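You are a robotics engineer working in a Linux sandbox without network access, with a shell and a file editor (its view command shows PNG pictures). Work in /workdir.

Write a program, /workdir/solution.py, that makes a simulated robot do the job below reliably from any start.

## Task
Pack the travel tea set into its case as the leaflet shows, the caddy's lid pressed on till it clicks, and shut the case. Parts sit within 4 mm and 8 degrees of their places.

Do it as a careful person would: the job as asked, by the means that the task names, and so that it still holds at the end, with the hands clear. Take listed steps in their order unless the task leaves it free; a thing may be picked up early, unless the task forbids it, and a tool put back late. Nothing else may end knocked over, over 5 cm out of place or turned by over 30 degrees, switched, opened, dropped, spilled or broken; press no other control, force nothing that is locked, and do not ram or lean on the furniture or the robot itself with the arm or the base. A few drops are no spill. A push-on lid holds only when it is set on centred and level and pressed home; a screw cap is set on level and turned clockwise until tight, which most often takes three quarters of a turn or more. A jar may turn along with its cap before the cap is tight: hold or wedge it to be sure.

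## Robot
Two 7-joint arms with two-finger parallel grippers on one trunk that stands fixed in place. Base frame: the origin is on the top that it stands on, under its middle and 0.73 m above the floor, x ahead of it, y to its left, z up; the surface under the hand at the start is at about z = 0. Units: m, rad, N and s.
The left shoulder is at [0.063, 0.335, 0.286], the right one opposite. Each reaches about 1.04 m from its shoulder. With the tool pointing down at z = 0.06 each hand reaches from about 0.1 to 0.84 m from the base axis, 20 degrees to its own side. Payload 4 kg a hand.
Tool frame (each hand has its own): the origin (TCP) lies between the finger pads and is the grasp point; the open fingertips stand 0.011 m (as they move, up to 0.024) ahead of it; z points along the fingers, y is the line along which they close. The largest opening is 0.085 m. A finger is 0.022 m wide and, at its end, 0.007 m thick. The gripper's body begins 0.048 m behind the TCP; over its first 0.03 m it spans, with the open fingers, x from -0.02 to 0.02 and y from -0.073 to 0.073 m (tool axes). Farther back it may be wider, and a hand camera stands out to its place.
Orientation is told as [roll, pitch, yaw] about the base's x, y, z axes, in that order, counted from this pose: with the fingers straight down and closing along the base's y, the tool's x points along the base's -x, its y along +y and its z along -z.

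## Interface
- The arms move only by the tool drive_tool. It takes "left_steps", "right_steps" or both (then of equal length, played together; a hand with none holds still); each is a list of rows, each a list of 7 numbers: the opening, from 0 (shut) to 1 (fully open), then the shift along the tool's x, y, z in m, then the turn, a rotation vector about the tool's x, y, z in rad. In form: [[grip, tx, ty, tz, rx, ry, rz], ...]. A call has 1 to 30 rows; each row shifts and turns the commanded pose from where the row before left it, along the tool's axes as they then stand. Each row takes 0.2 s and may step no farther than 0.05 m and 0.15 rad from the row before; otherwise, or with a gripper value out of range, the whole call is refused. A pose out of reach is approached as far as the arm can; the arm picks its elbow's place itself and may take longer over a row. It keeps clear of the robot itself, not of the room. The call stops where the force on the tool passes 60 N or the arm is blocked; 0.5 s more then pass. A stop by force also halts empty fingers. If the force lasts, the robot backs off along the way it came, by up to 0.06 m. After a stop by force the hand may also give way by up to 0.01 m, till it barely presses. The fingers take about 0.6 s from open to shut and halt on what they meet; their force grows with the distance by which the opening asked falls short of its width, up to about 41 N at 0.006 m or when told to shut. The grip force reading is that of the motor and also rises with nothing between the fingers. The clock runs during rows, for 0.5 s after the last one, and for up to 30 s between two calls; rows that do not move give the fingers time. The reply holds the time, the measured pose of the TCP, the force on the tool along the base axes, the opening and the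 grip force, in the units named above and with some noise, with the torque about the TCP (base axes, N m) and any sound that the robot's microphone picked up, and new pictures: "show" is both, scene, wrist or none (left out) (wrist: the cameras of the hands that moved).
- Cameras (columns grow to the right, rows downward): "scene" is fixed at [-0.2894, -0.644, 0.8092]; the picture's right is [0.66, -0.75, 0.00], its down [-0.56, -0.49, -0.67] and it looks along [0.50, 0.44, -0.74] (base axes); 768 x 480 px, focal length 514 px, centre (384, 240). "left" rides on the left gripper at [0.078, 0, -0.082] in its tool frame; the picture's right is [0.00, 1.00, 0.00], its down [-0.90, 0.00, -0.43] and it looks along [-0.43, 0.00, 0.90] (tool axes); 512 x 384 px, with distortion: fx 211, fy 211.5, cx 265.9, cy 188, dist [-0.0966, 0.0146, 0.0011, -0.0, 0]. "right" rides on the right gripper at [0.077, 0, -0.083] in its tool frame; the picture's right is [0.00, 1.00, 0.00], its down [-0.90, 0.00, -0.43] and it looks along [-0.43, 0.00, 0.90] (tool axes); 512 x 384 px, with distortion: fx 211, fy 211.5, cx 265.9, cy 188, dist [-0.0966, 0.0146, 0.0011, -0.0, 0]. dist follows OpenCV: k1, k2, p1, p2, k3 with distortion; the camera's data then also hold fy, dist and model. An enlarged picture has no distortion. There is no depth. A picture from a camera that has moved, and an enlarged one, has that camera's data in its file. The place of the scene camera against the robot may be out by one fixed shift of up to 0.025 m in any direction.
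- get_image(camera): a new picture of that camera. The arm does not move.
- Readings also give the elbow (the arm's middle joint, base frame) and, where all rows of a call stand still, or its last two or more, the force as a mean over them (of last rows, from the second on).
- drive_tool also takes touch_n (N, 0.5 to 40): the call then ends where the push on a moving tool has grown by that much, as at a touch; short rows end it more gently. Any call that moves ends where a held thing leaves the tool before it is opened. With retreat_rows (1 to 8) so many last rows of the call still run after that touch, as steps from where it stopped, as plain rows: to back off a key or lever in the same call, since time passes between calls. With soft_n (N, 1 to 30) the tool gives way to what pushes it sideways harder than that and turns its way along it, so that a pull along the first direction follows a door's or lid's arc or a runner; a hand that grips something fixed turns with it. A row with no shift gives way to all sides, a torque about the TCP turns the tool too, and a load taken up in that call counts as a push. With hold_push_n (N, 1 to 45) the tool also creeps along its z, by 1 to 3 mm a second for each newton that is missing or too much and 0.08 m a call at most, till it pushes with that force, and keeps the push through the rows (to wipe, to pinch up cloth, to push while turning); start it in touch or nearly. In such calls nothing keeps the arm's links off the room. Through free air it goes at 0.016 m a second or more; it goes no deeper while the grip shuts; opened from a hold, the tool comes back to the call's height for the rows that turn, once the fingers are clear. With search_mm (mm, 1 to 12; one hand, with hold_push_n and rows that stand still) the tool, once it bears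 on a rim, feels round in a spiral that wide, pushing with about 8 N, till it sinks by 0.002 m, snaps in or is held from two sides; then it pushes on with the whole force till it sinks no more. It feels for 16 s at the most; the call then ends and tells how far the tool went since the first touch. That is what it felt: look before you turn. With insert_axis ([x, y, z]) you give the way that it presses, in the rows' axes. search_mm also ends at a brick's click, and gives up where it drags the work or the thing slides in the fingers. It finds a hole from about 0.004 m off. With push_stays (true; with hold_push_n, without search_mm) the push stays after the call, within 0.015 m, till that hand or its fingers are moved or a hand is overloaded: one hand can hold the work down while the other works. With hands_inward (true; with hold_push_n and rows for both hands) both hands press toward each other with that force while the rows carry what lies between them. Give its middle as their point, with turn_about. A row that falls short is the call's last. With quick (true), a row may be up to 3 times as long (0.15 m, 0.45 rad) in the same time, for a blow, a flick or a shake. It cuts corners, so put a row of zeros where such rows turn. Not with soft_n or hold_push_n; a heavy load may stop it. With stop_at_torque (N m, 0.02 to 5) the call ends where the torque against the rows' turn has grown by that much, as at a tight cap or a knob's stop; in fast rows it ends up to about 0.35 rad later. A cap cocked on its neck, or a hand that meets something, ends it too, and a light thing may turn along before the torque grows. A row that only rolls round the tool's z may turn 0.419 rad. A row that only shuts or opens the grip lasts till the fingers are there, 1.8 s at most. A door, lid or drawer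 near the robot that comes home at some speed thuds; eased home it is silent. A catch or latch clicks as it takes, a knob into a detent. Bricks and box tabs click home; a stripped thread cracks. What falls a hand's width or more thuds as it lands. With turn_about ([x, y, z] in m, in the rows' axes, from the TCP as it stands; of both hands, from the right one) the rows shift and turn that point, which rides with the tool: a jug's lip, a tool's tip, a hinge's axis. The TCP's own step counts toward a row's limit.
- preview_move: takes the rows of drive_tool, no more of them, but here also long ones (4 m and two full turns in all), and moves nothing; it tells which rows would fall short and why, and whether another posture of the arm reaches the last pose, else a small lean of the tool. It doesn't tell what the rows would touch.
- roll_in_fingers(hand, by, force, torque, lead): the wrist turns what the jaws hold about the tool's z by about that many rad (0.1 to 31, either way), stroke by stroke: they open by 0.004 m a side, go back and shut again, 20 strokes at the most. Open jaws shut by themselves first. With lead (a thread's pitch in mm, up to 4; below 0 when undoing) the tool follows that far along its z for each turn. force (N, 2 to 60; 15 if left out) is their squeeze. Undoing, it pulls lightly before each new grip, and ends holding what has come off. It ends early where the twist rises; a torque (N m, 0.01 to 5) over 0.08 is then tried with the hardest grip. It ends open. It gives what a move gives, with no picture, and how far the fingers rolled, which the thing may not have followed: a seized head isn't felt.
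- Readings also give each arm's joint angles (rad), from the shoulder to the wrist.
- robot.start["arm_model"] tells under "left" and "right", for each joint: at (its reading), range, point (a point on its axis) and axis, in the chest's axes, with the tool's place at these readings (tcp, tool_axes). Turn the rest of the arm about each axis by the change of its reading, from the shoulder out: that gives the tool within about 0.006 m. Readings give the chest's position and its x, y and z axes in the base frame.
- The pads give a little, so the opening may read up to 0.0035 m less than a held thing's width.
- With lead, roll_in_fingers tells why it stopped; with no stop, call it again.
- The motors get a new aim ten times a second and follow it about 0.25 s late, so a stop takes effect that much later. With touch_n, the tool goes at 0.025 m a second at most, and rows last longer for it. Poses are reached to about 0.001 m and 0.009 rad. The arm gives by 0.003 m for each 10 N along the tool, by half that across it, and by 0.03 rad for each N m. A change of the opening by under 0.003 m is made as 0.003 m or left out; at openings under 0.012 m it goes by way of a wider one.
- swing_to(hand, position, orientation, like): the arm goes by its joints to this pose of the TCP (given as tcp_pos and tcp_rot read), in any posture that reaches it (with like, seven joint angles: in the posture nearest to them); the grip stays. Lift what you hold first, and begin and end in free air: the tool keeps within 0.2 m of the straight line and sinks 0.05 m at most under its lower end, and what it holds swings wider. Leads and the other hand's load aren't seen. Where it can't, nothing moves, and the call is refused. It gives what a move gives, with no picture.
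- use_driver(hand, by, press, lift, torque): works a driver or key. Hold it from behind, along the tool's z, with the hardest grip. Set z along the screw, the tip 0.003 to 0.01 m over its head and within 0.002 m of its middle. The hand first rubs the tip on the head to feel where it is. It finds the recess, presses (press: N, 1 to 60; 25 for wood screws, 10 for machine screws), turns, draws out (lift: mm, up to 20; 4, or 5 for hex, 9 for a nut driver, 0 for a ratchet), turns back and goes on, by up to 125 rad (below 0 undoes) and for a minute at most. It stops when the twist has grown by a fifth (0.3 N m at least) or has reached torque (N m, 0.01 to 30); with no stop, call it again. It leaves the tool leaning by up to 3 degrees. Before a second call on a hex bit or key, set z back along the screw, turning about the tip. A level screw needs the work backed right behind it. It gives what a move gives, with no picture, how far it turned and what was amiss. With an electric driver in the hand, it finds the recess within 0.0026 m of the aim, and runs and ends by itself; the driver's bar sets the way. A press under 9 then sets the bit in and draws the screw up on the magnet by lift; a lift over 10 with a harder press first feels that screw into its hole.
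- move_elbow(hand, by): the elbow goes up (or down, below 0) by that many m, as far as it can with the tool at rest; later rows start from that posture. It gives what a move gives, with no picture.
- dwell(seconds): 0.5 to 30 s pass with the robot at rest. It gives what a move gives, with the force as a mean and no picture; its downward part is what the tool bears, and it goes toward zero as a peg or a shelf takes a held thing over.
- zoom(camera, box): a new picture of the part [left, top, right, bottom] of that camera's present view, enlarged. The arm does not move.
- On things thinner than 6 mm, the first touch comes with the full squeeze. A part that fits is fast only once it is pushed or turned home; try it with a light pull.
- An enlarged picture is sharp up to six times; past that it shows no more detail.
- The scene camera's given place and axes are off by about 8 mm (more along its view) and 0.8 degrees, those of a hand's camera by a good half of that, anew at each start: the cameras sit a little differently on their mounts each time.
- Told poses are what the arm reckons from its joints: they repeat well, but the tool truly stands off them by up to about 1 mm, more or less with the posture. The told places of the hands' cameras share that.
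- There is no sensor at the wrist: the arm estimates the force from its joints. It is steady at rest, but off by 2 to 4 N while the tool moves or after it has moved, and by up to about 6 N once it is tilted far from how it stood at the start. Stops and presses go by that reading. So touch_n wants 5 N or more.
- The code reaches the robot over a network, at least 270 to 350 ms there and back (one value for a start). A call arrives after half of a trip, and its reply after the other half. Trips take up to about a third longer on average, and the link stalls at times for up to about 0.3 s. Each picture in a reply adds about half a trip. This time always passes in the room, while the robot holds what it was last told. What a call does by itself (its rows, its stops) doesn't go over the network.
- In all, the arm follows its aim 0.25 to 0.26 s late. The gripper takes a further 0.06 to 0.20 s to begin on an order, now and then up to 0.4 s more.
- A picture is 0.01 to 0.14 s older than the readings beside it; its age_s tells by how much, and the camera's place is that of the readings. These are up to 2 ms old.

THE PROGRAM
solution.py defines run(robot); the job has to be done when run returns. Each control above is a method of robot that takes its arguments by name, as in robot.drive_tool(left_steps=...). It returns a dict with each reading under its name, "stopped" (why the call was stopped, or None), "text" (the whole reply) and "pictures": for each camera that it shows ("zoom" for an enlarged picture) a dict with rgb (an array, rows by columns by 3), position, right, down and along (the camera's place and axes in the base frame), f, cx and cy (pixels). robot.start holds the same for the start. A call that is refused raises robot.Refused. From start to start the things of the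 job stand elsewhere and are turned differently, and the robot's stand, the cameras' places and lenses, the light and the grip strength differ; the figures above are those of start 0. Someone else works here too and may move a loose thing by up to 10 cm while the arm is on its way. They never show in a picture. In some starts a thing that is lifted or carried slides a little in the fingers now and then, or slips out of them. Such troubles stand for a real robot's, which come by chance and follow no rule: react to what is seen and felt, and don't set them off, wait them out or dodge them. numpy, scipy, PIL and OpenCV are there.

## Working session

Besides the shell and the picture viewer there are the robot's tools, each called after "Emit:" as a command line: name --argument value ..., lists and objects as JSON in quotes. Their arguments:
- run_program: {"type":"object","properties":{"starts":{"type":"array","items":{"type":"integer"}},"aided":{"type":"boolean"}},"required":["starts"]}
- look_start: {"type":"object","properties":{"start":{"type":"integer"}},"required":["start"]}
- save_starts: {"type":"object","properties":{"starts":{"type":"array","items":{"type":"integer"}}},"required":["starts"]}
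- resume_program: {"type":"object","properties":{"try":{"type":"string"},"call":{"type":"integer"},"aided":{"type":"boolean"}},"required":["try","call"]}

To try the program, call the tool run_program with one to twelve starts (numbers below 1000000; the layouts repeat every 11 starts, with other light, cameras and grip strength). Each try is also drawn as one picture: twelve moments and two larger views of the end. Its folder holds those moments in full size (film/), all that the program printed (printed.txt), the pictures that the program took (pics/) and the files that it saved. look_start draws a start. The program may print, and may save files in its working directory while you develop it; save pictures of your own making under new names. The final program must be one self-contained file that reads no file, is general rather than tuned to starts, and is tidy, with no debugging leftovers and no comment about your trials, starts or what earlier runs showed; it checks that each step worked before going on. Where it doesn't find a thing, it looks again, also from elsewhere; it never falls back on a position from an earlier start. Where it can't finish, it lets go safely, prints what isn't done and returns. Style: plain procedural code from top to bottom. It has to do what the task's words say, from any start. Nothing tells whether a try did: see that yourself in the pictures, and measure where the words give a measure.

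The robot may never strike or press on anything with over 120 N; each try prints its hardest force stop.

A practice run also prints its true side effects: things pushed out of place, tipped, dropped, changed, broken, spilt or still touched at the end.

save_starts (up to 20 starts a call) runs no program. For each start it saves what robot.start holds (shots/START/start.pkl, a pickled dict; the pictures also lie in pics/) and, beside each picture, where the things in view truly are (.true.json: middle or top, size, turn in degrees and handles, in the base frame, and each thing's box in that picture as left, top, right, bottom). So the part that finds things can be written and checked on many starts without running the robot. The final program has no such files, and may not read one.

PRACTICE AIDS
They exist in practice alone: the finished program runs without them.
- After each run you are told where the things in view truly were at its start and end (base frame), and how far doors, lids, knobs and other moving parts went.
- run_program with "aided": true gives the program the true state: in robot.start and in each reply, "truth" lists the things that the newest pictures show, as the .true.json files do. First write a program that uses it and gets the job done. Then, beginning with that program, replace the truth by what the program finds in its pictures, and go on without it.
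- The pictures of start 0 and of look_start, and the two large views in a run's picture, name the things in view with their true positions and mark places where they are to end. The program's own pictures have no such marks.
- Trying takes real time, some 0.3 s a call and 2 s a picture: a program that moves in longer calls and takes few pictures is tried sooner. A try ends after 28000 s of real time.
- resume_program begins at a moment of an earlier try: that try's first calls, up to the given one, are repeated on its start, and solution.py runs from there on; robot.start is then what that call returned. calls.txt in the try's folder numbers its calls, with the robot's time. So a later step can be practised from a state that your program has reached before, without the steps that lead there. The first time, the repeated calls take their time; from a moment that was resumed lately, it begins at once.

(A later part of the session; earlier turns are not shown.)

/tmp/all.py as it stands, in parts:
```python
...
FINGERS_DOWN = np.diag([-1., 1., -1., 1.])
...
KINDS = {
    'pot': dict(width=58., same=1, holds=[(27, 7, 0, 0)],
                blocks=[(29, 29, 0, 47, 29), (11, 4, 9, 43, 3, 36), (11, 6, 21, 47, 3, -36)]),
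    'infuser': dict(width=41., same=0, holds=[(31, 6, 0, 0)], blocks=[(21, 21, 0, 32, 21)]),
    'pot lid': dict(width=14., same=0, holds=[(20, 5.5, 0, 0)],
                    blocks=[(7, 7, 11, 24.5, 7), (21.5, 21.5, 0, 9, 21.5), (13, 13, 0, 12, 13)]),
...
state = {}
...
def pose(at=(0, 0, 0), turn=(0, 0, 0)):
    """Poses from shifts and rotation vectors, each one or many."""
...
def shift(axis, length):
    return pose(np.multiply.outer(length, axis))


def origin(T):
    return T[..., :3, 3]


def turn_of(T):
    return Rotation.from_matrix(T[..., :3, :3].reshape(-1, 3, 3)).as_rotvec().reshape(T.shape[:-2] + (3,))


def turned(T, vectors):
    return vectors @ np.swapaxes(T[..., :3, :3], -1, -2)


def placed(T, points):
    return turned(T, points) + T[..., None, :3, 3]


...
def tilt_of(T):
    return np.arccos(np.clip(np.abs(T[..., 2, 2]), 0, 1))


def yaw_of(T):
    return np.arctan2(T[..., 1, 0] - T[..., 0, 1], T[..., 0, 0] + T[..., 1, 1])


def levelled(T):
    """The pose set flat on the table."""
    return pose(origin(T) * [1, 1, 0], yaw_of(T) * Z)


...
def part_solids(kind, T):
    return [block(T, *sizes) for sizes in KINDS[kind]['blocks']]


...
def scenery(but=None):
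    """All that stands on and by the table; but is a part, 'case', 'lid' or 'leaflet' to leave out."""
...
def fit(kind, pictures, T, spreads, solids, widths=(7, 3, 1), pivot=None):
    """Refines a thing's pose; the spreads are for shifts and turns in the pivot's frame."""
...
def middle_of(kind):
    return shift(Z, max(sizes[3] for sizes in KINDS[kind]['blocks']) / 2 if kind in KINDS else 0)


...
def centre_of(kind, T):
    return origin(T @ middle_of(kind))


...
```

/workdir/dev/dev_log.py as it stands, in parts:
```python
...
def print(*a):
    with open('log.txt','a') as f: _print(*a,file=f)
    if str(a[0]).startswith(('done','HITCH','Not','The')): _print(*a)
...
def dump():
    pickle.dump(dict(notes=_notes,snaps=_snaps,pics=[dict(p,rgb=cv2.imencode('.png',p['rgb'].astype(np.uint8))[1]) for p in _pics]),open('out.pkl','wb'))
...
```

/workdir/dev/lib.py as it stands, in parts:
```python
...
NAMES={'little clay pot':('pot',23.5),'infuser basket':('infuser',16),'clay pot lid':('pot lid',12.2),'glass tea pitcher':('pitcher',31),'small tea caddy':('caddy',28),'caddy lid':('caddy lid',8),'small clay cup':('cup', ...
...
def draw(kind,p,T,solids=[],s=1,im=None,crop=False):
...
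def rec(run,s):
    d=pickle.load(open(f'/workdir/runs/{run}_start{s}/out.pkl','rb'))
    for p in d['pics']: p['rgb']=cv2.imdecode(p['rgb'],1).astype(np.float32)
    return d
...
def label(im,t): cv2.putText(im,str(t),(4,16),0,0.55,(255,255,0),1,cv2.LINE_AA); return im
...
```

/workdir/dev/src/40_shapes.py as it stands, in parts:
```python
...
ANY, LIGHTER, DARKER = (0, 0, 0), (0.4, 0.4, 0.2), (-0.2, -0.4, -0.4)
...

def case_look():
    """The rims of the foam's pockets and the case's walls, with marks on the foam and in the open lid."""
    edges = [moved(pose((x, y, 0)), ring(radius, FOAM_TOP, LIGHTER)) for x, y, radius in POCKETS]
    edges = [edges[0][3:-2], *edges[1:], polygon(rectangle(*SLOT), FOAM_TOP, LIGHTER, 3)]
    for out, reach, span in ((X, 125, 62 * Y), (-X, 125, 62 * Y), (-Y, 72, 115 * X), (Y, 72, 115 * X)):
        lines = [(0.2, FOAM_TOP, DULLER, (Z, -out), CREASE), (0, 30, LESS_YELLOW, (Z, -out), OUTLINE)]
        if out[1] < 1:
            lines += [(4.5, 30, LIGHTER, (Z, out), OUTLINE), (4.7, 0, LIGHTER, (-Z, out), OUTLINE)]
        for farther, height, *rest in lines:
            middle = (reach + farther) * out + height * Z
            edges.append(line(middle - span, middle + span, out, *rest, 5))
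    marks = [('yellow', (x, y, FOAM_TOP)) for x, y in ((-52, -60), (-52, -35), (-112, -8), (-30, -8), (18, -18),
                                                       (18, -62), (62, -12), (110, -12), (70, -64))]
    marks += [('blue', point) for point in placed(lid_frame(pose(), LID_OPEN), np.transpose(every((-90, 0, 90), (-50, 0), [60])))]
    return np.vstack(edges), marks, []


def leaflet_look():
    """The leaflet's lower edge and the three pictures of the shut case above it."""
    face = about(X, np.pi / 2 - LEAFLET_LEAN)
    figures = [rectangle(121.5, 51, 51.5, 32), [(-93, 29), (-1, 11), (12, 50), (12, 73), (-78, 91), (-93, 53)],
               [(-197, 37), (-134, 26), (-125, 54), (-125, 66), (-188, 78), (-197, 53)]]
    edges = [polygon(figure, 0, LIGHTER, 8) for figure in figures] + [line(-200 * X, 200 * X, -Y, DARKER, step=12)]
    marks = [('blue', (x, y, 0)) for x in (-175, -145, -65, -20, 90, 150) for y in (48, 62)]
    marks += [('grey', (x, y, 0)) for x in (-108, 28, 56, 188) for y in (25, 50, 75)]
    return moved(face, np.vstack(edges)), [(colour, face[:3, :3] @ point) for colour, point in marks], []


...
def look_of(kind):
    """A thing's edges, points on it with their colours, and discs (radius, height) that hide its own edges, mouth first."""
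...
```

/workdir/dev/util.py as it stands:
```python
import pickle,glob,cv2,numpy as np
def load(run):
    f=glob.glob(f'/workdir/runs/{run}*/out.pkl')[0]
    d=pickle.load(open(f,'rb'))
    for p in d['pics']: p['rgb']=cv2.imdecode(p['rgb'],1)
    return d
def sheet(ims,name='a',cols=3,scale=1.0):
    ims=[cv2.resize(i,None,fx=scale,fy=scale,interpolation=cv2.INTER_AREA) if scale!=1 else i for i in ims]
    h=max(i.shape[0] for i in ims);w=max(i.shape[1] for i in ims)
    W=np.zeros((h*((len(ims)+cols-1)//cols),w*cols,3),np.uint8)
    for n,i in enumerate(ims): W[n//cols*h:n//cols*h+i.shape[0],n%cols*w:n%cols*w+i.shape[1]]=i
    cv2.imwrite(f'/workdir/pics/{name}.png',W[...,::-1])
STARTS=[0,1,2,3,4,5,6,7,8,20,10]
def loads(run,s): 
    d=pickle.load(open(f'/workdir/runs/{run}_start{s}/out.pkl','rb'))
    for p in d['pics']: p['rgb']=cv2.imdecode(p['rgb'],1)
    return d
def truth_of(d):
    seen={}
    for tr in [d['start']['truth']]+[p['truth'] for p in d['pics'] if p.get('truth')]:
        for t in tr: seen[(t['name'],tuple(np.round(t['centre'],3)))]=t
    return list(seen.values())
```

View /workdir/pics/a.png

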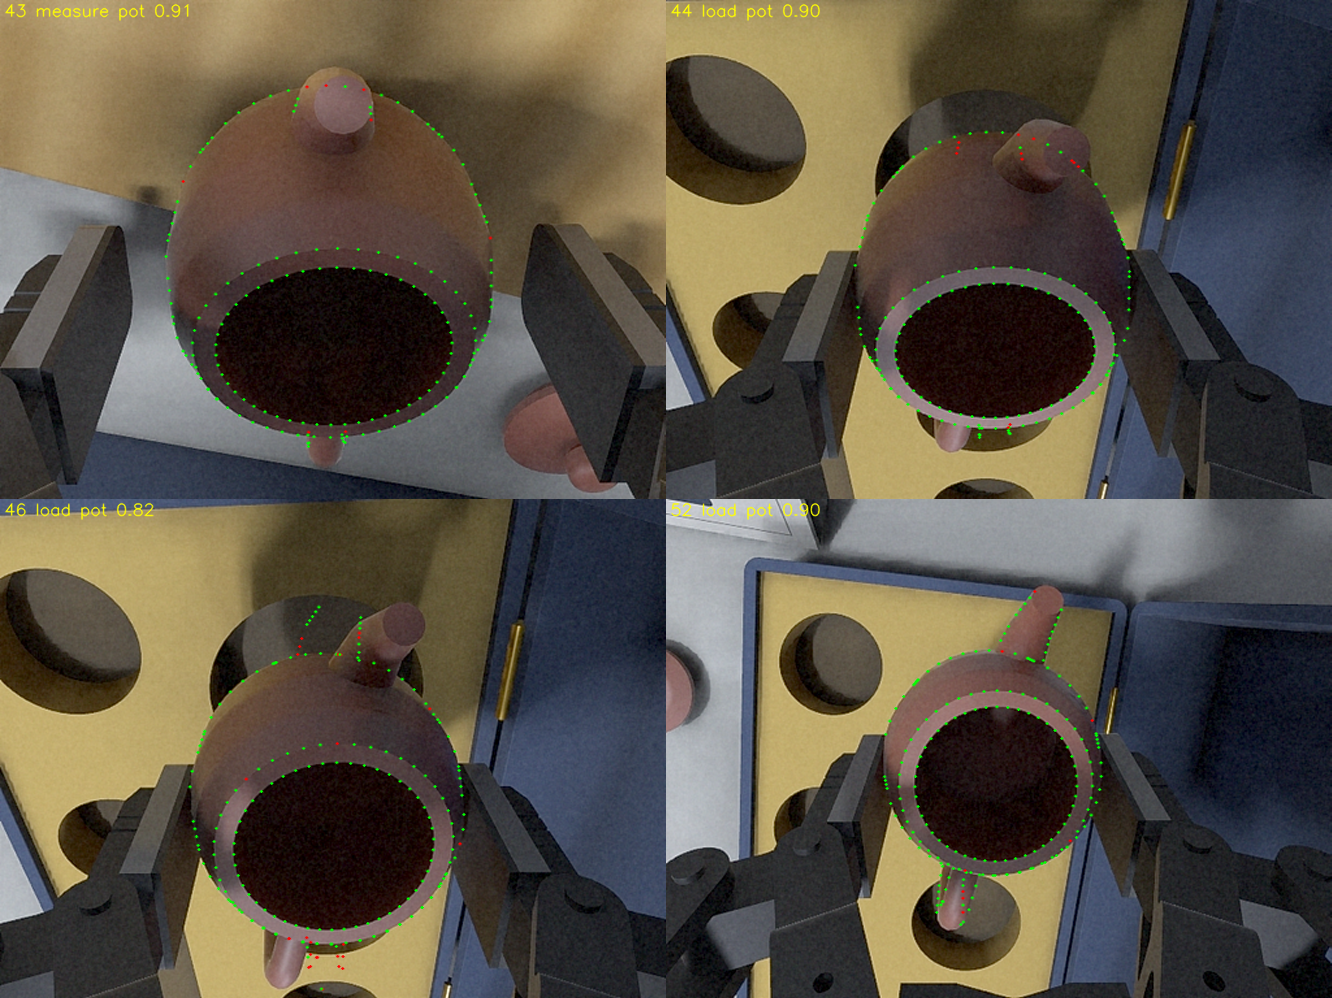

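```bash
cd /workdir/dev; cat > t7.py <<'E'
from lib import *
RN={k:n for n,(k,h) in NAMES.items()}
def loads_of(kinds,runs=('019','020')):
    for f in sorted(sum([glob.glob(f'/workdir/runs/{r}_start*/out.pkl') for r in runs],[])):
        run,s=f.split('/')[3].split('_start');d=rec(run,s)
        for n in d['notes']:
            if n['what']=='load' and n['kind'] in kinds:
                p=d['pics'][n['pics'][0]];c=centre_of(n['kind'],n['T'])
                ts=[t for t in p['truth'] if t['name']==RN[n['kind']]]
                if ts: yield run,s,n,p,min(ts,key=lambda t:norm(np.array(t['centre'])*1e3-c))
def err(kind,T,t,p):
    F=levelled(pose(turn=turn_of(p['tool']@FINGERS_DOWN)))
    e=turned(inv(F),centre_of(kind,T)-np.array(t['centre'])*1e3);per=360/max(KINDS[kind]['same'],1)
    y=(np.degrees(yaw_of(T))-t['yaw']+per/2)%per-per/2
    return f"{e.round(1)} yaw {y if KINDS[kind]['same'] else 0:5.1f} tilt {np.degrees(tilt_of(T)):4.1f}/{t.get('tilt')}"
if __name__=='__main__':
    for run,s,n,p,t in loads_of(sys.argv[1].split(',')):
        k=n['kind'];print(run,s,k,p['id'],'lean %d'%np.degrees(tilt_of(p['tool'])),'fit',err(k,n['T'],t,p),'| prior',err(k,n['before'],t,p),round(n['score'],2))
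E
python t7.py pot,pitcher,scoop | sort -k3,3 -s
```

```text
019 11 pitcher 68 lean 7 fit [ 0.5 -0.1 -0.2] yaw  -0.6 tilt  0.1/0 | prior [ 0.9  0.1 -0.2] yaw  -0.7 tilt  0.2/0 0.73
019 11 pitcher 69 lean 7 fit [-0.1  0.2 -0. ] yaw  -1.5 tilt  0.4/1 | prior [ 1.3 -0.3  0.4] yaw  -3.3 tilt  0.3/1 0.62
019 11 pitcher 72 lean 8 fit [-1.1  1.1  0.8] yaw  -0.2 tilt  0.5/1 | prior [-1.   0.4  0.9] yaw   0.6 tilt  0.4/1 0.87
019 12 pitcher 55 lean 39 fit [ 0.  -0.1  0. ] yaw   1.1 tilt  0.0/0 | prior [-0.1  0.5  0.3] yaw   0.2 tilt  0.0/0 0.78
019 12 pitcher 56 lean 39 fit [-0.8 -0.4  0.5] yaw   1.0 tilt  0.1/0 | prior [ 0.1 -0.7  0.3] yaw   1.7 tilt  0.1/0 0.78
019 12 pitcher 59 lean 0 fit [1.5 0.2 0.6] yaw  -0.5 tilt  0.3/0 | prior [-0.6 -0.1  0.2] yaw  -0.5 tilt  0.3/0 0.74
019 15 pitcher 54 lean 7 fit [-0.2 -0.   0.9] yaw   0.4 tilt  0.2/0 | prior [-0.9  0.   0.8] yaw  -0.0 tilt  0.2/0 0.81
019 16 pitcher 82 lean 7 fit [ 0.1 -0.7  0.9] yaw   0.2 tilt  0.4/1 | prior [ 0.3 -0.2  0.7] yaw   3.0 tilt  0.3/1 0.85
019 18 pitcher 67 lean 0 fit [-0.3 -0.6 -0.2] yaw   0.3 tilt  0.3/0 | prior [-0.8  0.2 -0. ] yaw   0.9 tilt  0.3/0 0.82
019 19 pitcher 82 lean 24 fit [-0.9  1.2  1.6] yaw   0.9 tilt  0.7/1 | prior [-0.5  2.2  1.1] yaw   0.2 tilt  0.7/1 0.81
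019 21 pitcher 58 lean 0 fit [-0.   0.7 -0.1] yaw   0.8 tilt  0.6/1 | prior [ 0.7 -0.5 -0. ] yaw   5.5 tilt  0.5/1 0.85
020 11 pitcher 73 lean 7 fit [ 0.9 -0.5 -0.1] yaw  -0.6 tilt  0.0/0 | prior [ 1.1  0.1 -0.3] yaw  -0.4 tilt  0.2/0 0.73
020 11 pitcher 74 lean 7 fit [-0.9 -0.2 -0.5] yaw   0.2 tilt  0.2/0 | prior [ 0.3 -0.8 -0.2] yaw  -0.3 tilt  0.3/0 0.67
020 11 pitcher 81 lean 8 fit [-0.6  0.7  0.8] yaw  -0.4 tilt  0.0/0 | prior [-0.8  0.  -0.1] yaw   0.5 tilt  0.2/0 0.86
020 14 pitcher 68 lean 31 fit [-0.2  0.7  1.1] yaw  -0.2 tilt  0.3/0 | prior [1.2 0.9 1. ] yaw  -0.5 tilt  0.2/0 0.73
020 17 pitcher 53 lean 39 fit [ 0.5  1.5 -0.1] yaw  -0.7 tilt  0.2/0 | prior [ 1.   0.8 -0.3] yaw  -0.0 tilt  0.0/0 0.82
020 19 pitcher 70 lean 24 fit [-1.8  1.5  0.9] yaw  -2.5 tilt  0.3/1 | prior [-1.9  1.3  0.8] yaw  -4.6 tilt  0.1/1 0.81
020 20 pitcher 55 lean 0 fit [-0.6  1.2  0.5] yaw  -0.5 tilt  0.1/0 | prior [-0.1  0.   0.4] yaw  -0.2 tilt  0.2/0 0.85
020 21 pitcher 60 lean 0 fit [-0.1  1.3 -0.6] yaw   0.2 tilt  0.2/0 | prior [ 0.   0.6 -0.8] yaw   0.7 tilt  0.3/0 0.86
019 11 pot 53 lean 0 fit [0.8 0.7 0.2] yaw  -0.1 tilt  0.6/0 | prior [0.8 0.2 0.3] yaw  -0.0 tilt  0.2/0 0.9
019 12 pot 39 lean 8 fit [-2.2  0.4  0.3] yaw   0.0 tilt  0.3/1 | prior [-0.7  0.8  0. ] yaw  -0.2 tilt  0.3/1 0.86
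019 13 pot 41 lean 0 fit [-1.4 -0.8  0.2] yaw   0.2 tilt  0.0/0 | prior [-1.  -0.5 -0.4] yaw  -0.2 tilt  0.2/0 0.92
019 15 pot 39 lean 0 fit [ 1.8 -0.7  0.4] yaw  -0.7 tilt  0.0/0 | prior [ 1.5 -0.6  0.4] yaw  -0.0 tilt  0.1/0 0.86
019 16 pot 55 lean 7 fit [-1.5  0.9  0.8] yaw   0.2 tilt  0.1/0 | prior [0.1 0.5 0.7] yaw   0.3 tilt  0.2/0 0.91
019 17 pot 45 lean 7 fit [-1.5  0.6 -0.3] yaw  -0.2 tilt  0.2/0 | prior [-0.3  1.  -0.1] yaw   0.0 tilt  0.2/0 0.91
019 18 pot 52 lean 0 fit [-1.1  1.3  0.5] yaw   0.5 tilt  0.2/0 | prior [-1.6 -0.2  0.4] yaw   0.3 tilt  0.2/0 0.91
019 19 pot 55 lean 7 fit [-0.8 -0.7  1.6] yaw   0.3 tilt  0.2/0 | prior [-0.5 -0.4  1.5] yaw   0.2 tilt  0.2/0 0.91
019 21 pot 43 lean 0 fit [ 1.8  1.6 -0.2] yaw  -0.3 tilt  0.1/0 | prior [ 2.2  0.8 -0.1] yaw  -0.4 tilt  0.2/0 0.87
020 11 pot 58 lean 0 fit [-0.   1.  -0.2] yaw   0.3 tilt  0.6/0 | prior [0.2 0.2 0. ] yaw   0.0 tilt  0.2/0 0.9
020 14 pot 53 lean 8 fit [-1.2 -0.4  0.1] yaw  -0.4 tilt  0.3/0 | prior [-0.5  0.1  0.4] yaw  -0.4 tilt  0.2/0 0.88
020 16 pot 44 lean 7 fit [-1.9  0.8  0.6] yaw  15.0 tilt  0.9/1 | prior [0.8 0.8 1.8] yaw  13.0 tilt  0.2/1 0.9
020 16 pot 46 lean 8 fit [-1.4  1.3  0.5] yaw  14.7 tilt 12.0/12 | prior [-1.8  1.2  1. ] yaw  17.2 tilt  0.2/12 0.82
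020 16 pot 48 lean 4 fit [-2.   0.7  0.3] yaw   9.6 tilt 12.5/13 | prior [-2.3  0.4 -0.1] yaw  15.3 tilt  0.4/13 0.82
020 16 pot 50 lean 15 fit [-1.7  0.7  0.4] yaw   7.8 tilt  1.3/1 | prior [-2.2  1.1  0.9] yaw   9.2 tilt  0.8/1 0.84
020 16 pot 52 lean 15 fit [-2.   0.8  0.3] yaw  -0.3 tilt  1.5/1 | prior [-1.5  0.6  0.4] yaw   8.0 tilt  1.6/1 0.9
020 16 pot 53 lean 15 fit [-1.9  0.8  0.2] yaw  -0.3 tilt  1.6/1 | prior [-2.   0.8  0.3] yaw  -0.3 tilt  1.5/1 0.91
020 16 pot 54 lean 15 fit [-1.9  0.8  0.2] yaw  -0.4 tilt  1.6/1 | prior [-1.9  0.8  0.2] yaw  -0.3 tilt  1.6/1 0.89
020 16 pot 55 lean 15 fit [-2.   0.9  0.3] yaw  -0.3 tilt  1.5/1 | prior [-1.9  0.8  0.2] yaw  -0.4 tilt  1.6/1 0.91
020 16 pot 56 lean 15 fit [-1.9  0.8  0.2] yaw  -0.3 tilt  1.5/1 | prior [-2.   0.9  0.3] yaw  -0.3 tilt  1.5/1 0.9
020 16 pot 57 lean 15 fit [-1.9  0.8  0.2] yaw  -0.3 tilt  1.6/1 | prior [-1.9  0.8  0.2] yaw  -0.3 tilt  1.5/1 0.9
020 16 pot 58 lean 15 fit [-1.9  0.8  0.2] yaw  -0.3 tilt  1.6/1 | prior [-1.9  0.8  0.2] yaw  -0.3 tilt  1.6/1 0.91
020 16 pot 59 lean 15 fit [-1.9  0.8  0.2] yaw  -0.4 tilt  1.6/1 | prior [-1.9  0.8  0.2] yaw  -0.3 tilt  1.6/1 0.9
020 17 pot 38 lean 8 fit [-2.3  1.2  0.1] yaw  -0.2 tilt  0.4/0 | prior [-1.1  1.4 -0.4] yaw  -0.1 tilt  0.4/0 0.9
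020 19 pot 52 lean 0 fit [-0.4 -0.5  0.5] yaw  -0.6 tilt  0.2/1 | prior [-0.5 -0.8  0.5] yaw  -1.0 tilt  0.2/1 0.85
020 20 pot 40 lean 8 fit [-1.5  0.1 -0. ] yaw  -0.1 tilt  0.2/0 | prior [-1.9 -0.1 -0.2] yaw  -0.1 tilt  0.0/0 0.91
020 21 pot 41 lean 0 fit [ 1.8  1.2 -0.4] yaw  -0.2 tilt  0.2/0 | prior [ 1.9 -0.  -0.7] yaw  -0.3 tilt  0.1/0 0.89
020 31 pot 40 lean 8 fit [-1.6  0.5  0.5] yaw  -0.2 tilt  0.2/0 | prior [-1.4  0.6  0.2] yaw  -0.4 tilt  0.0/0 0.91
019 12 scoop 95 lean 15 fit [-0.7  0.1 -0.2] yaw   0.6 tilt  0.7/1 | prior [-1.1  0.1  0. ] yaw   1.0 tilt  0.3/1 0.73
019 15 scoop 92 lean 32 fit [ 1.3 -0.7 -0.1] yaw   0.2 tilt  0.6/1 | prior [ 0.9 -0.6 -0.1] yaw  -0.1 tilt  0.4/1 0.74
019 18 scoop 102 lean 7 fit [ 1.3  1.4 -0.7] yaw   0.0 tilt  0.7/1 | prior [ 0.9  0.5 -1.7] yaw   0.1 tilt  0.3/1 0.78
019 19 scoop 121 lean 1 fit [0.1 0.1 0.9] yaw   0.4 tilt  0.6/0 | prior [1.1 0.7 0.8] yaw   1.1 tilt  0.1/0 0.78
019 19 scoop 134 lean 1 fit [0.1 0.1 1.3] yaw  -0.3 tilt  0.8/0 | prior [0.1 1.3 1. ] yaw   0.2 tilt  0.1/0 0.76
019 21 scoop 93 lean 39 fit [ 1.4  0.5 -0.1] yaw   0.2 tilt  0.7/0 | prior [ 0.7  0.9 -0.4] yaw  -0.4 tilt  0.1/0 0.75
019 21 scoop 105 lean 0 fit [ 0.3  0.3 -0.1] yaw   0.0 tilt  1.1/1 | prior [0.2 0.2 0.8] yaw  -0.6 tilt  0.5/1 0.77
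020 11 scoop 117 lean 39 fit [0.6 0.4 0. ] yaw  -0.2 tilt  0.7/1 | prior [2.1 0.5 0.6] yaw  -0.3 tilt  0.5/1 0.73
020 11 scoop 119 lean 39 fit [ 1.1 -0.1  0.1] yaw  -0.4 tilt  2.1/2 | prior [ 1.2 -0.6 -0.1] yaw  -0.4 tilt  0.2/2 0.75
020 11 scoop 121 lean 41 fit [ 1.2  0.5 -0.5] yaw  -0.0 tilt  0.5/1 | prior [ 0.7  0.5 -0.2] yaw  -0.0 tilt  0.3/1 0.76
020 11 scoop 123 lean 41 fit [ 0.2  0.1 -0.1] yaw   0.1 tilt  0.5/0 | prior [ 0.7  0.  -0.3] yaw   0.1 tilt  0.3/0 0.75
020 11 scoop 125 lean 41 fit [ 0.8  0.1 -0.2] yaw   0.1 tilt  1.1/1 | prior [ 0.5  0.3 -0.3] yaw   0.0 tilt  0.4/1 0.77
020 11 scoop 126 lean 42 fit [ 1.4  0.3 -0.8] yaw  -0.1 tilt  0.7/1 | prior [-0.   0.4 -0.8] yaw  -0.1 tilt  0.3/1 0.78
020 11 scoop 129 lean 24 fit [ 0.8  0.4 -0.5] yaw  -0.1 tilt  0.3/1 | prior [ 0.1  0.5 -0.6] yaw  -0.1 tilt  0.1/1 0.79
020 14 scoop 105 lean 39 fit [1.1 0.2 0.9] yaw   0.2 tilt  0.8/1 | prior [1.  1.  0.6] yaw   0.7 tilt  0.4/1 0.76
020 17 scoop 89 lean 24 fit [-0.2 -0.1  0.1] yaw  -0.1 tilt  1.4/2 | prior [-0.5  0.4 -0. ] yaw   0.3 tilt  0.3/2 0.78
020 19 scoop 106 lean 0 fit [-1.4  0.3  1.2] yaw  -0.1 tilt  1.2/0 | prior [ 0.1  0.1 -0.4] yaw   0.4 tilt  0.2/0 0.72
020 19 scoop 108 lean 1 fit [-1.7  0.2  0.7] yaw  -0.3 tilt  3.1/3 | prior [-2.1  0.7  2.3] yaw   0.2 tilt  0.3/3 0.79
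020 19 scoop 110 lean 3 fit [-1.7  0.4  0.6] yaw  -0.7 tilt  1.3/1 | prior [-1.8  0.   0.8] yaw  -0.6 tilt  0.6/1 0.78
020 19 scoop 112 lean 4 fit [-1.2 -0.1  0.8] yaw  -0.6 tilt  0.6/1 | prior [-0.7  0.1  0.9] yaw  -0.7 tilt  0.5/1 0.75
020 19 scoop 114 lean 4 fit [-1.   0.8  0.4] yaw  -0.2 tilt  0.7/1 | prior [-1.2  0.7  0.8] yaw  -0.3 tilt  0.3/1 0.77
020 19 scoop 115 lean 4 fit [ 0.2 -1.1  0.6] yaw  -0.2 tilt  0.6/2 | prior [-0.9 -1.4  1. ] yaw  -0.2 tilt  0.1/2 0.8
020 19 scoop 118 lean 1 fit [ 0.7 -0.9 -0.3] yaw  -0.7 tilt  1.3/0 | prior [ 0.7 -0.3 -0. ] yaw   0.5 tilt  0.1/0 0.79
020 20 scoop 91 lean 15 fit [ 1.  -0.2 -0.9] yaw  -0.2 tilt  0.7/1 | prior [-0.7  0.3 -0.6] yaw  -0.4 tilt  0.4/1 0.74
020 21 scoop 96 lean 40 fit [ 0.9  0.7 -0. ] yaw   0.4 tilt  0.6/0 | prior [0.7 0.3 0.1] yaw  -0.5 tilt  0.6/0 0.76
```

```bash
cd /workdir/dev; python - <<'E'
from t7 import *
ims=[]
for s,ids in ((19,(106,108,118)),(11,(117,121,129))):
    d=rec('020',s)
    for n in d['notes']:
        if n['what']=='case' and n['pics'][0] in ids:
            state.update(pickle.loads(n['state']));p=d['pics'][n['pics'][0]]
            c=[t for t in p['truth'] if t['name']=='travel tea case'][0];t=[t for t in p['truth'] if 'scoop' in t['name']][0]
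            TC=pose(np.array(c['centre'])*[1e3,1e3,0],Z*np.radians(c['yaw']));L=p['tool']@state['load']['pose']
            print(s,p['id'],p['call'],'scoop in case: est',origin(inv(n['T'])@L@middle_of('scoop')),'true',placed(inv(TC),np.array([t['centre']])*1e3)[0],'tool',origin(inv(n['T'])@p['tool']),(inv(n['T'])@p['tool'])[:3,0],'case tilt',np.degrees(turn_of(inv(levelled(n['T']))@n['T'])),n['T'][2,3].round(1))
            im=draw('scoop',p,L,[],1.3);ims.append(label(draw('case',p,n['T'],part_solids('scoop',L),1.3,im),f"{s} {p['id']}"))
sheet(ims,'a',3)
E
```

```text
19 106 389 scoop in case: est [ 75.5  -43.62  50.38] true [ 70.3  -43.68  49.  ] tool [ 49.61 -43.42  73.38] [ 1.   -0.    0.01] case tilt [0.15 0.07 0.  ] 0.0
19 108 399 scoop in case: est [ 71.39 -43.98  48.13] true [ 65.86 -44.19  47.  ] tool [ 46.01 -43.96  72.87] [1. 0. 0.] case tilt [ 0.21  0.06 -0.  ] -0.2
19 118 450 scoop in case: est [ 68.06 -41.84  48.57] true [ 67.82 -41.71  49.  ] tool [ 67.7 -41.3  71.5] [-1.    0.   -0.02] case tilt [-0.03  0.08  0.  ] 0.2
11 117 442 scoop in case: est [ 71.35 -42.24  47.96] true [ 70.26 -43.23  48.  ] tool [ 64.46 -42.06  70.25] [-0.77  0.   -0.64] case tilt [-0.    0.02 -0.  ] 0.1
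11 121 462 scoop in case: est [ 73.6  -42.22  48.47] true [ 72.26 -43.27  49.  ] tool [ 65.63 -42.22  70.69] [-0.75 -0.01 -0.67] case tilt [-0.01  0.02 -0.  ] 0.0
11 129 512 scoop in case: est [ 72.77 -40.06  49.84] true [ 72.29 -41.27  50.  ] tool [ 68.62 -39.99  73.09] [-0.91 -0.01 -0.41] case tilt [0.11 0.04 0.  ] -0.2
```

View /workdir/pics/a.png

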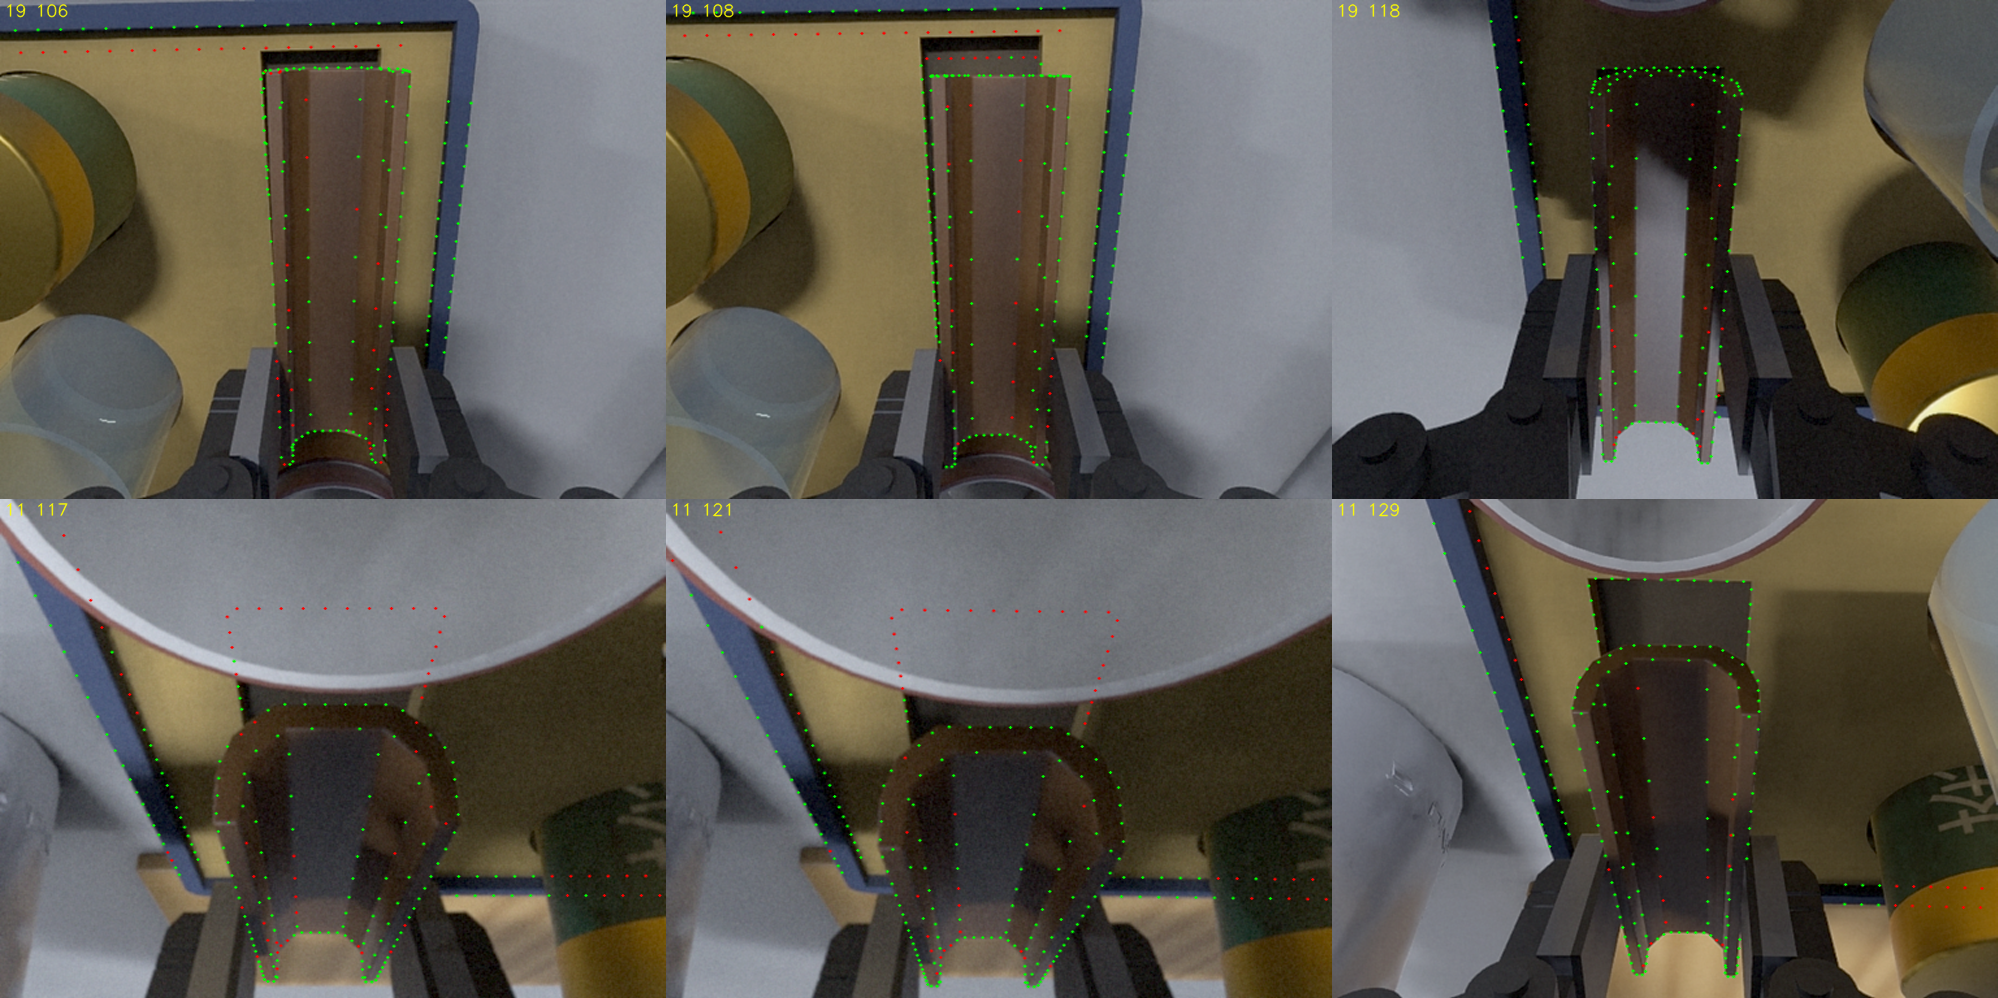

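```bash
cd /workdir/dev; cat > t8.py <<'E'
from lib import *
import pickle
# collect case measurements with truth
out=[]
for f in sorted(glob.glob('/workdir/runs/019_start*/out.pkl')+glob.glob('/workdir/runs/02[0-9]_start*/out.pkl')):
    run,s=f.split('/')[3].split('_start');d=rec(run,s)
    for n in d['notes']:
        if n['what']=='case':
            ps=[d['pics'][i] for i in n['pics']];c=[t for t in ps[-1]['truth'] if t['name']=='travel tea case']
            if not c: continue
            c=c[0];TC=pose(np.array(c['centre'])*[1e3,1e3,0],Z*np.radians(c['yaw']));st=pickle.loads(n['state'])
            e=origin(inv(TC)@n['T']);b=origin(inv(TC)@n['before'])
            out.append(dict(run=run,s=s,n=n,ps=[dict(p,rgb=p['rgb'].astype(np.uint8)) for p in ps],TC=TC))
            if norm(e[:2])>2.2 or n['score']<0.7: print(run,s,n['pics'],len(st['packed']),st['hand'],'err',e.round(1),'before',b.round(1),round(n['score'],2))
print(len(out));pickle.dump(out,open('cases.pkl','wb'))
E
python t8.py; grep -n "case case" ../runs/020_start19/log.txt | sed -n 7,14p
```

```text
019 11 [58, 59] 1 right err [-0.5 -0.1 -0. ] before [ 1.2 -0.8 -0.2] 0.67
019 12 [39, 40] 0 right err [-0.2  0.4  0.1] before [-1.   0.3  0. ] 0.7
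019 19 [112, 113] 9 right err [ 0.9 -0.6  0.7] before [ 0.8 -0.9  1.1] 0.6
019 19 [116, 117] 9 right err [ 0.9 -0.7  1.4] before [ 0.3 -0.4  0. ] 0.63
019 19 [125] 11 right err [ 0.5 -0.6  1.5] before [ 0.2 -0.4  0.6] 0.68
019 19 [145] 11 right err [-0.5 -0.6  1.7] before [-0.9 -2.3  1.8] 0.67
019 19 [153] 11 right err [ 0.4 -0.9  1.8] before [-4.1 -7.8  1.7] 0.6
019 19 [156] 11 right err [ 0.5 -0.7  1.8] before [ 0.8 -0.5  0. ] 0.69
019 19 [172] 11 right err [ 0.3 -0.2  1.5] before [ 0.6 -8.   1.5] 0.61
020 11 [63, 64] 1 right err [-0.4 -0.2  0.1] before [ 1.2 -0.9  0. ] 0.67
020 11 [68, 69] 2 right err [-0.7 -0.1  0. ] before [-0.4 -0.2  0.1] 0.68
020 19 [106, 107] 10 right err [-3.5  0.4  0. ] before [-0.7  0.2 -0.1] 0.67
020 19 [108, 109] 10 right err [-3.5  0.3 -0.2] before [-3.5  0.4  0. ] 0.67
020 19 [110, 111] 10 right err [-1.3  0.4 -0.4] before [-3.5  0.3 -0.2] 0.66
020 19 [112, 113] 10 right err [-3.5  0.5 -0.2] before [-1.3  0.4 -0.4] 0.74
179
91:   case case #257 pic [80, 81] [-0.4  0.4  0.2] [ 0.1  0.1 -0.1] score 0.89 shown 0.48
109:   case case #291 pic [86, 87] [ 0.  -1.  -0.5] [-0.1  0.6  0.1] score 0.84 shown 0.56
117:   case case #317 pic [91, 92] [0.3 0.6 0.5] [-0.  -0.1 -0. ] score 0.92 shown 0.57
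125:   case case #341 pic [96, 97] [-0.1 -0.8 -0.8] [-0.1 -0.1 -0.1] score 0.85 shown 0.74
134:   case case #365 pic [101, 102] [-0.9  1.5  0.4] [-0.1 -0.4 -0. ] score 0.79 shown 0.21
143:   case case #390 pic [106, 107] [-2.7  0.2  0.1] [ 0.2 -0.  -0.1] score 0.67 shown 0.31
146:   case case #400 pic [108, 109] [-0.  -0.1 -0.2] [ 0.1 -0.   0. ] score 0.67 shown 0.41
149:   case case #410 pic [110, 111] [ 2.2  0.2 -0.2] [0. 0. 0.] score 0.66 shown 0.43
```

```bash
cd /workdir/dev; cat > t9.py <<'E'
from lib import *
C=pickle.load(open('cases.pkl','rb'))
def prep(c):
    state.update(pickle.loads(c['n']['state']));ps=[dict(p,rgb=p['rgb'].astype(np.float32)) for p in c['ps']]
    held=part_solids(state['load']['kind'],ps[0]['tool']@state['load']['pose']) if state['load'] else []
    return ps,scenery('case')+held
if __name__=='__main__':
    ims=[]
    for c in C:
        if (c['run'],c['s'],c['n']['pics'][0]) in(('020','19',106),('020','19',112),('019','19',112)):
            ps,sol=prep(c)
            T,sc,sh=fit('case',ps,c['TC']@shift(X,0.3),(4,4,1,.003,.003,.02),sol,(1,1));print(origin(inv(c['TC'])@T),sc)
            ims+=[label(draw('case',ps[-1],t,sol,1.3),n) for t,n in((c['n']['T'],'got'),(T,'true'))]
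    sheet(ims[::2]+ims[1::2],'a',3)
E
python t9.py
```

```text
[ 0.9  -0.55  0.7 ] 0.5959060108890031
[1.19 0.49 0.01] 0.6795721841279727
[ 1.14  0.51 -0.08] 0.7153659633145535
```

View /workdir/pics/a.png

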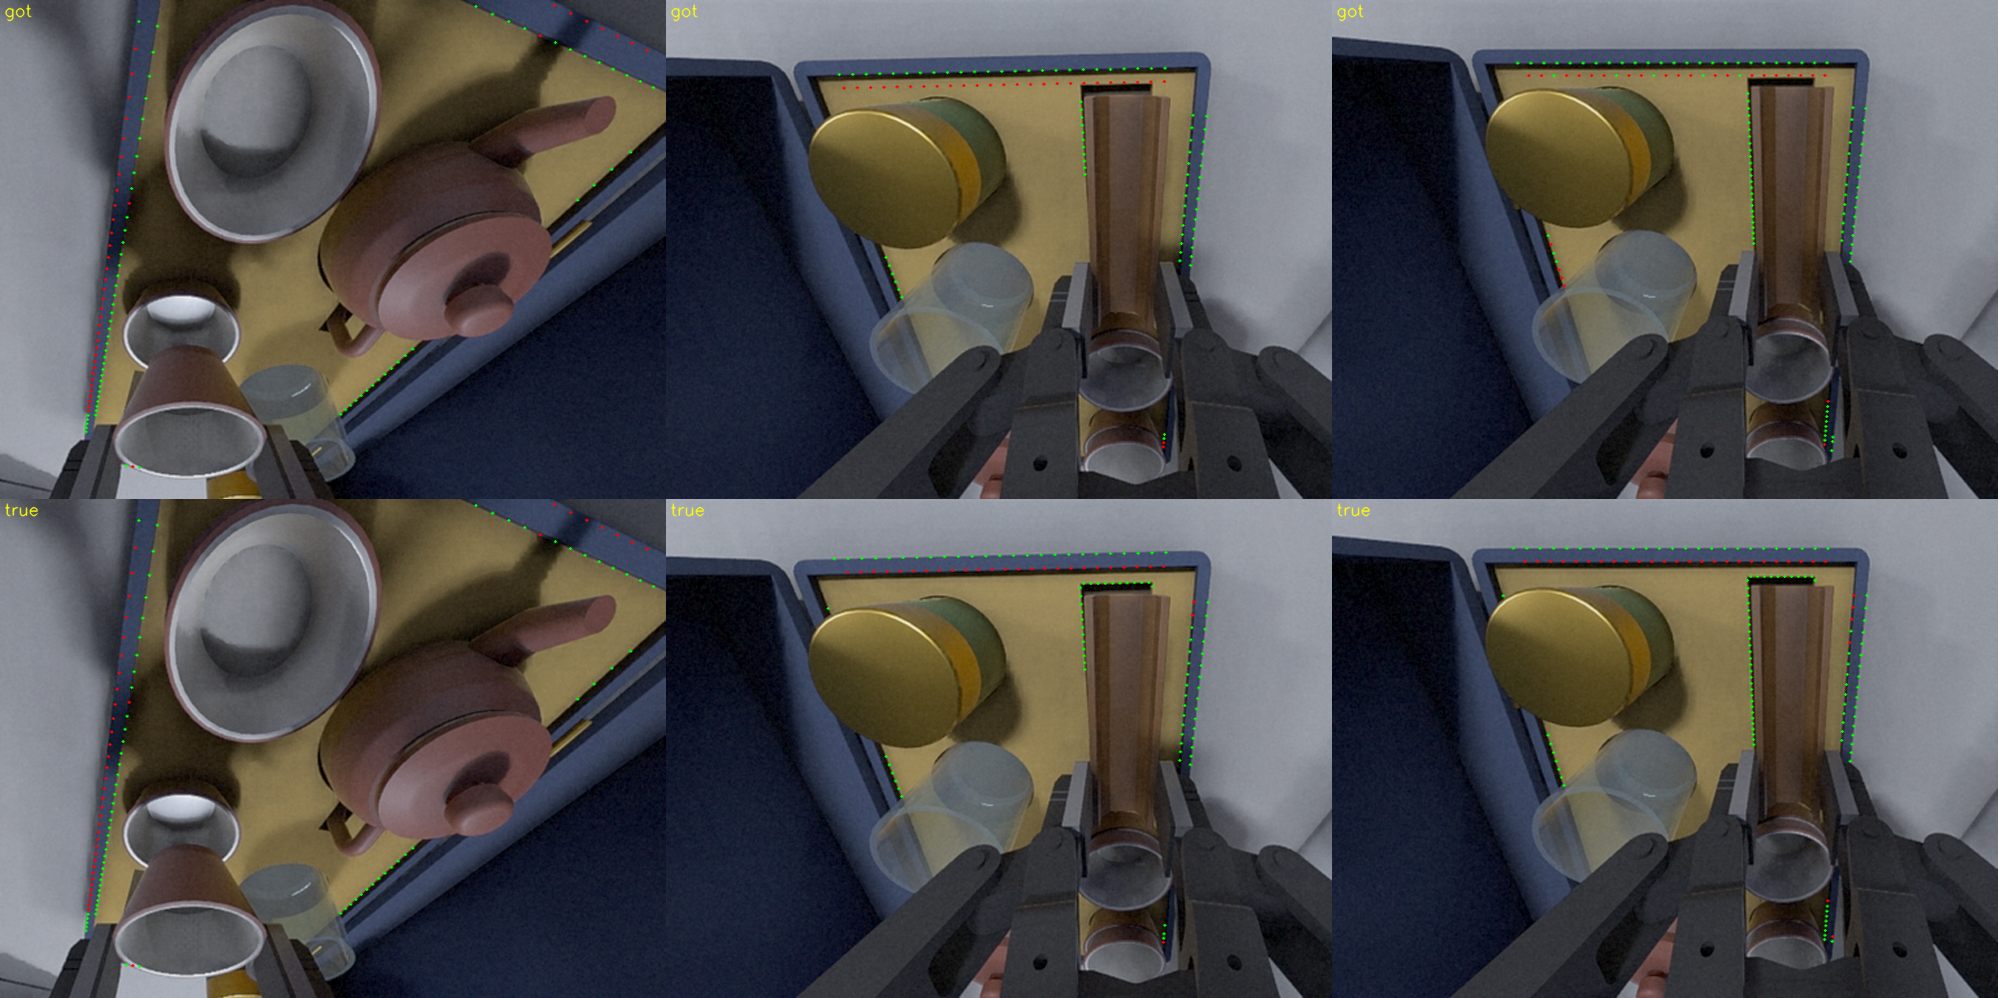

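```bash
cd /workdir/dev; cat > t10.py <<'E'
from t9 import *
import lib
def trial(tag,perturb):
    rng=np.random.default_rng(1);E=[];S=[]
    for c in C[::1]:
        ps,sol=prep(c);T0=levelled(c['n']['before'])
        if perturb: T0=c['TC']@pose((*rng.normal(0,2.5,2),0),Z*rng.normal(0,0.01))
        T,sc,sh=fit('case',ps,T0,(4,4,1,.003,.003,.02),sol)
        E.append(origin(inv(c['TC'])@T));S.append(sc)
    E=np.array(E);S=np.array(S);bad=norm(E[:,:2],axis=1)>2.3
    print(tag,'bad',bad.sum(),[(C[i]['s'],C[i]['n']['pics'][0],round(S[i],2)) for i in np.flatnonzero(bad)][:8],'score pct',np.percentile(S[~bad],[0,2,10,50]),'std',E[~bad].std(0),flush=True)
src=open('src/40_shapes.py').read();a=src.index('def case_look');b=src.index('def leaflet_look')
for cue in eval(sys.argv[1]):
    code=src[a:b].replace('(4.5, 30, LIGHTER','(4.5, 30, %r'%(cue,)).replace('(4.7, 0, LIGHTER','(4.7, 0, %r'%(cue,))
    exec(code,lib.__dict__);lib.look_of.cache_clear()
    trial(cue,True)
E
(timeout 550 python t10.py "[LIGHTER,(0.7,0.3,-0.7)]" & timeout 550 python t10.py "[(0.5,0.3,-0.8),(0.7,0.4,-0.6)]"; wait)
```

```text
(0.4, 0.4, 0.2) bad 5 [('19', 112, np.float64(0.57)), ('21', 105, np.float64(0.44)), ('11', 119, np.float64(0.69)), ('19', 106, np.float64(0.67)), ('19', 112, np.float64(0.74))] score pct [0.6  0.66 0.74 0.85] std [0.65 0.64 0.57]
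(0.5, 0.3, -0.8) bad 2 [('19', 112, np.float64(0.6)), ('21', 105, np.float64(0.4))] score pct [0.64 0.68 0.74 0.86] std [0.68 0.65 0.56]
(0.7, 0.4, -0.6) bad 5 [('19', 112, np.float64(0.61)), ('21', 105, np.float64(0.42)), ('11', 119, np.float64(0.71)), ('19', 106, np.float64(0.64)), ('19', 112, np.float64(0.74))] score pct [0.61 0.67 0.76 0.86] std [0.65 0.65 0.56]
(0.7, 0.3, -0.7) bad 3 [('19', 112, np.float64(0.61)), ('21', 105, np.float64(0.41)), ('11', 119, np.float64(0.73))] score pct [0.64 0.68 0.76 0.86] std [0.64 0.65 0.56]
```

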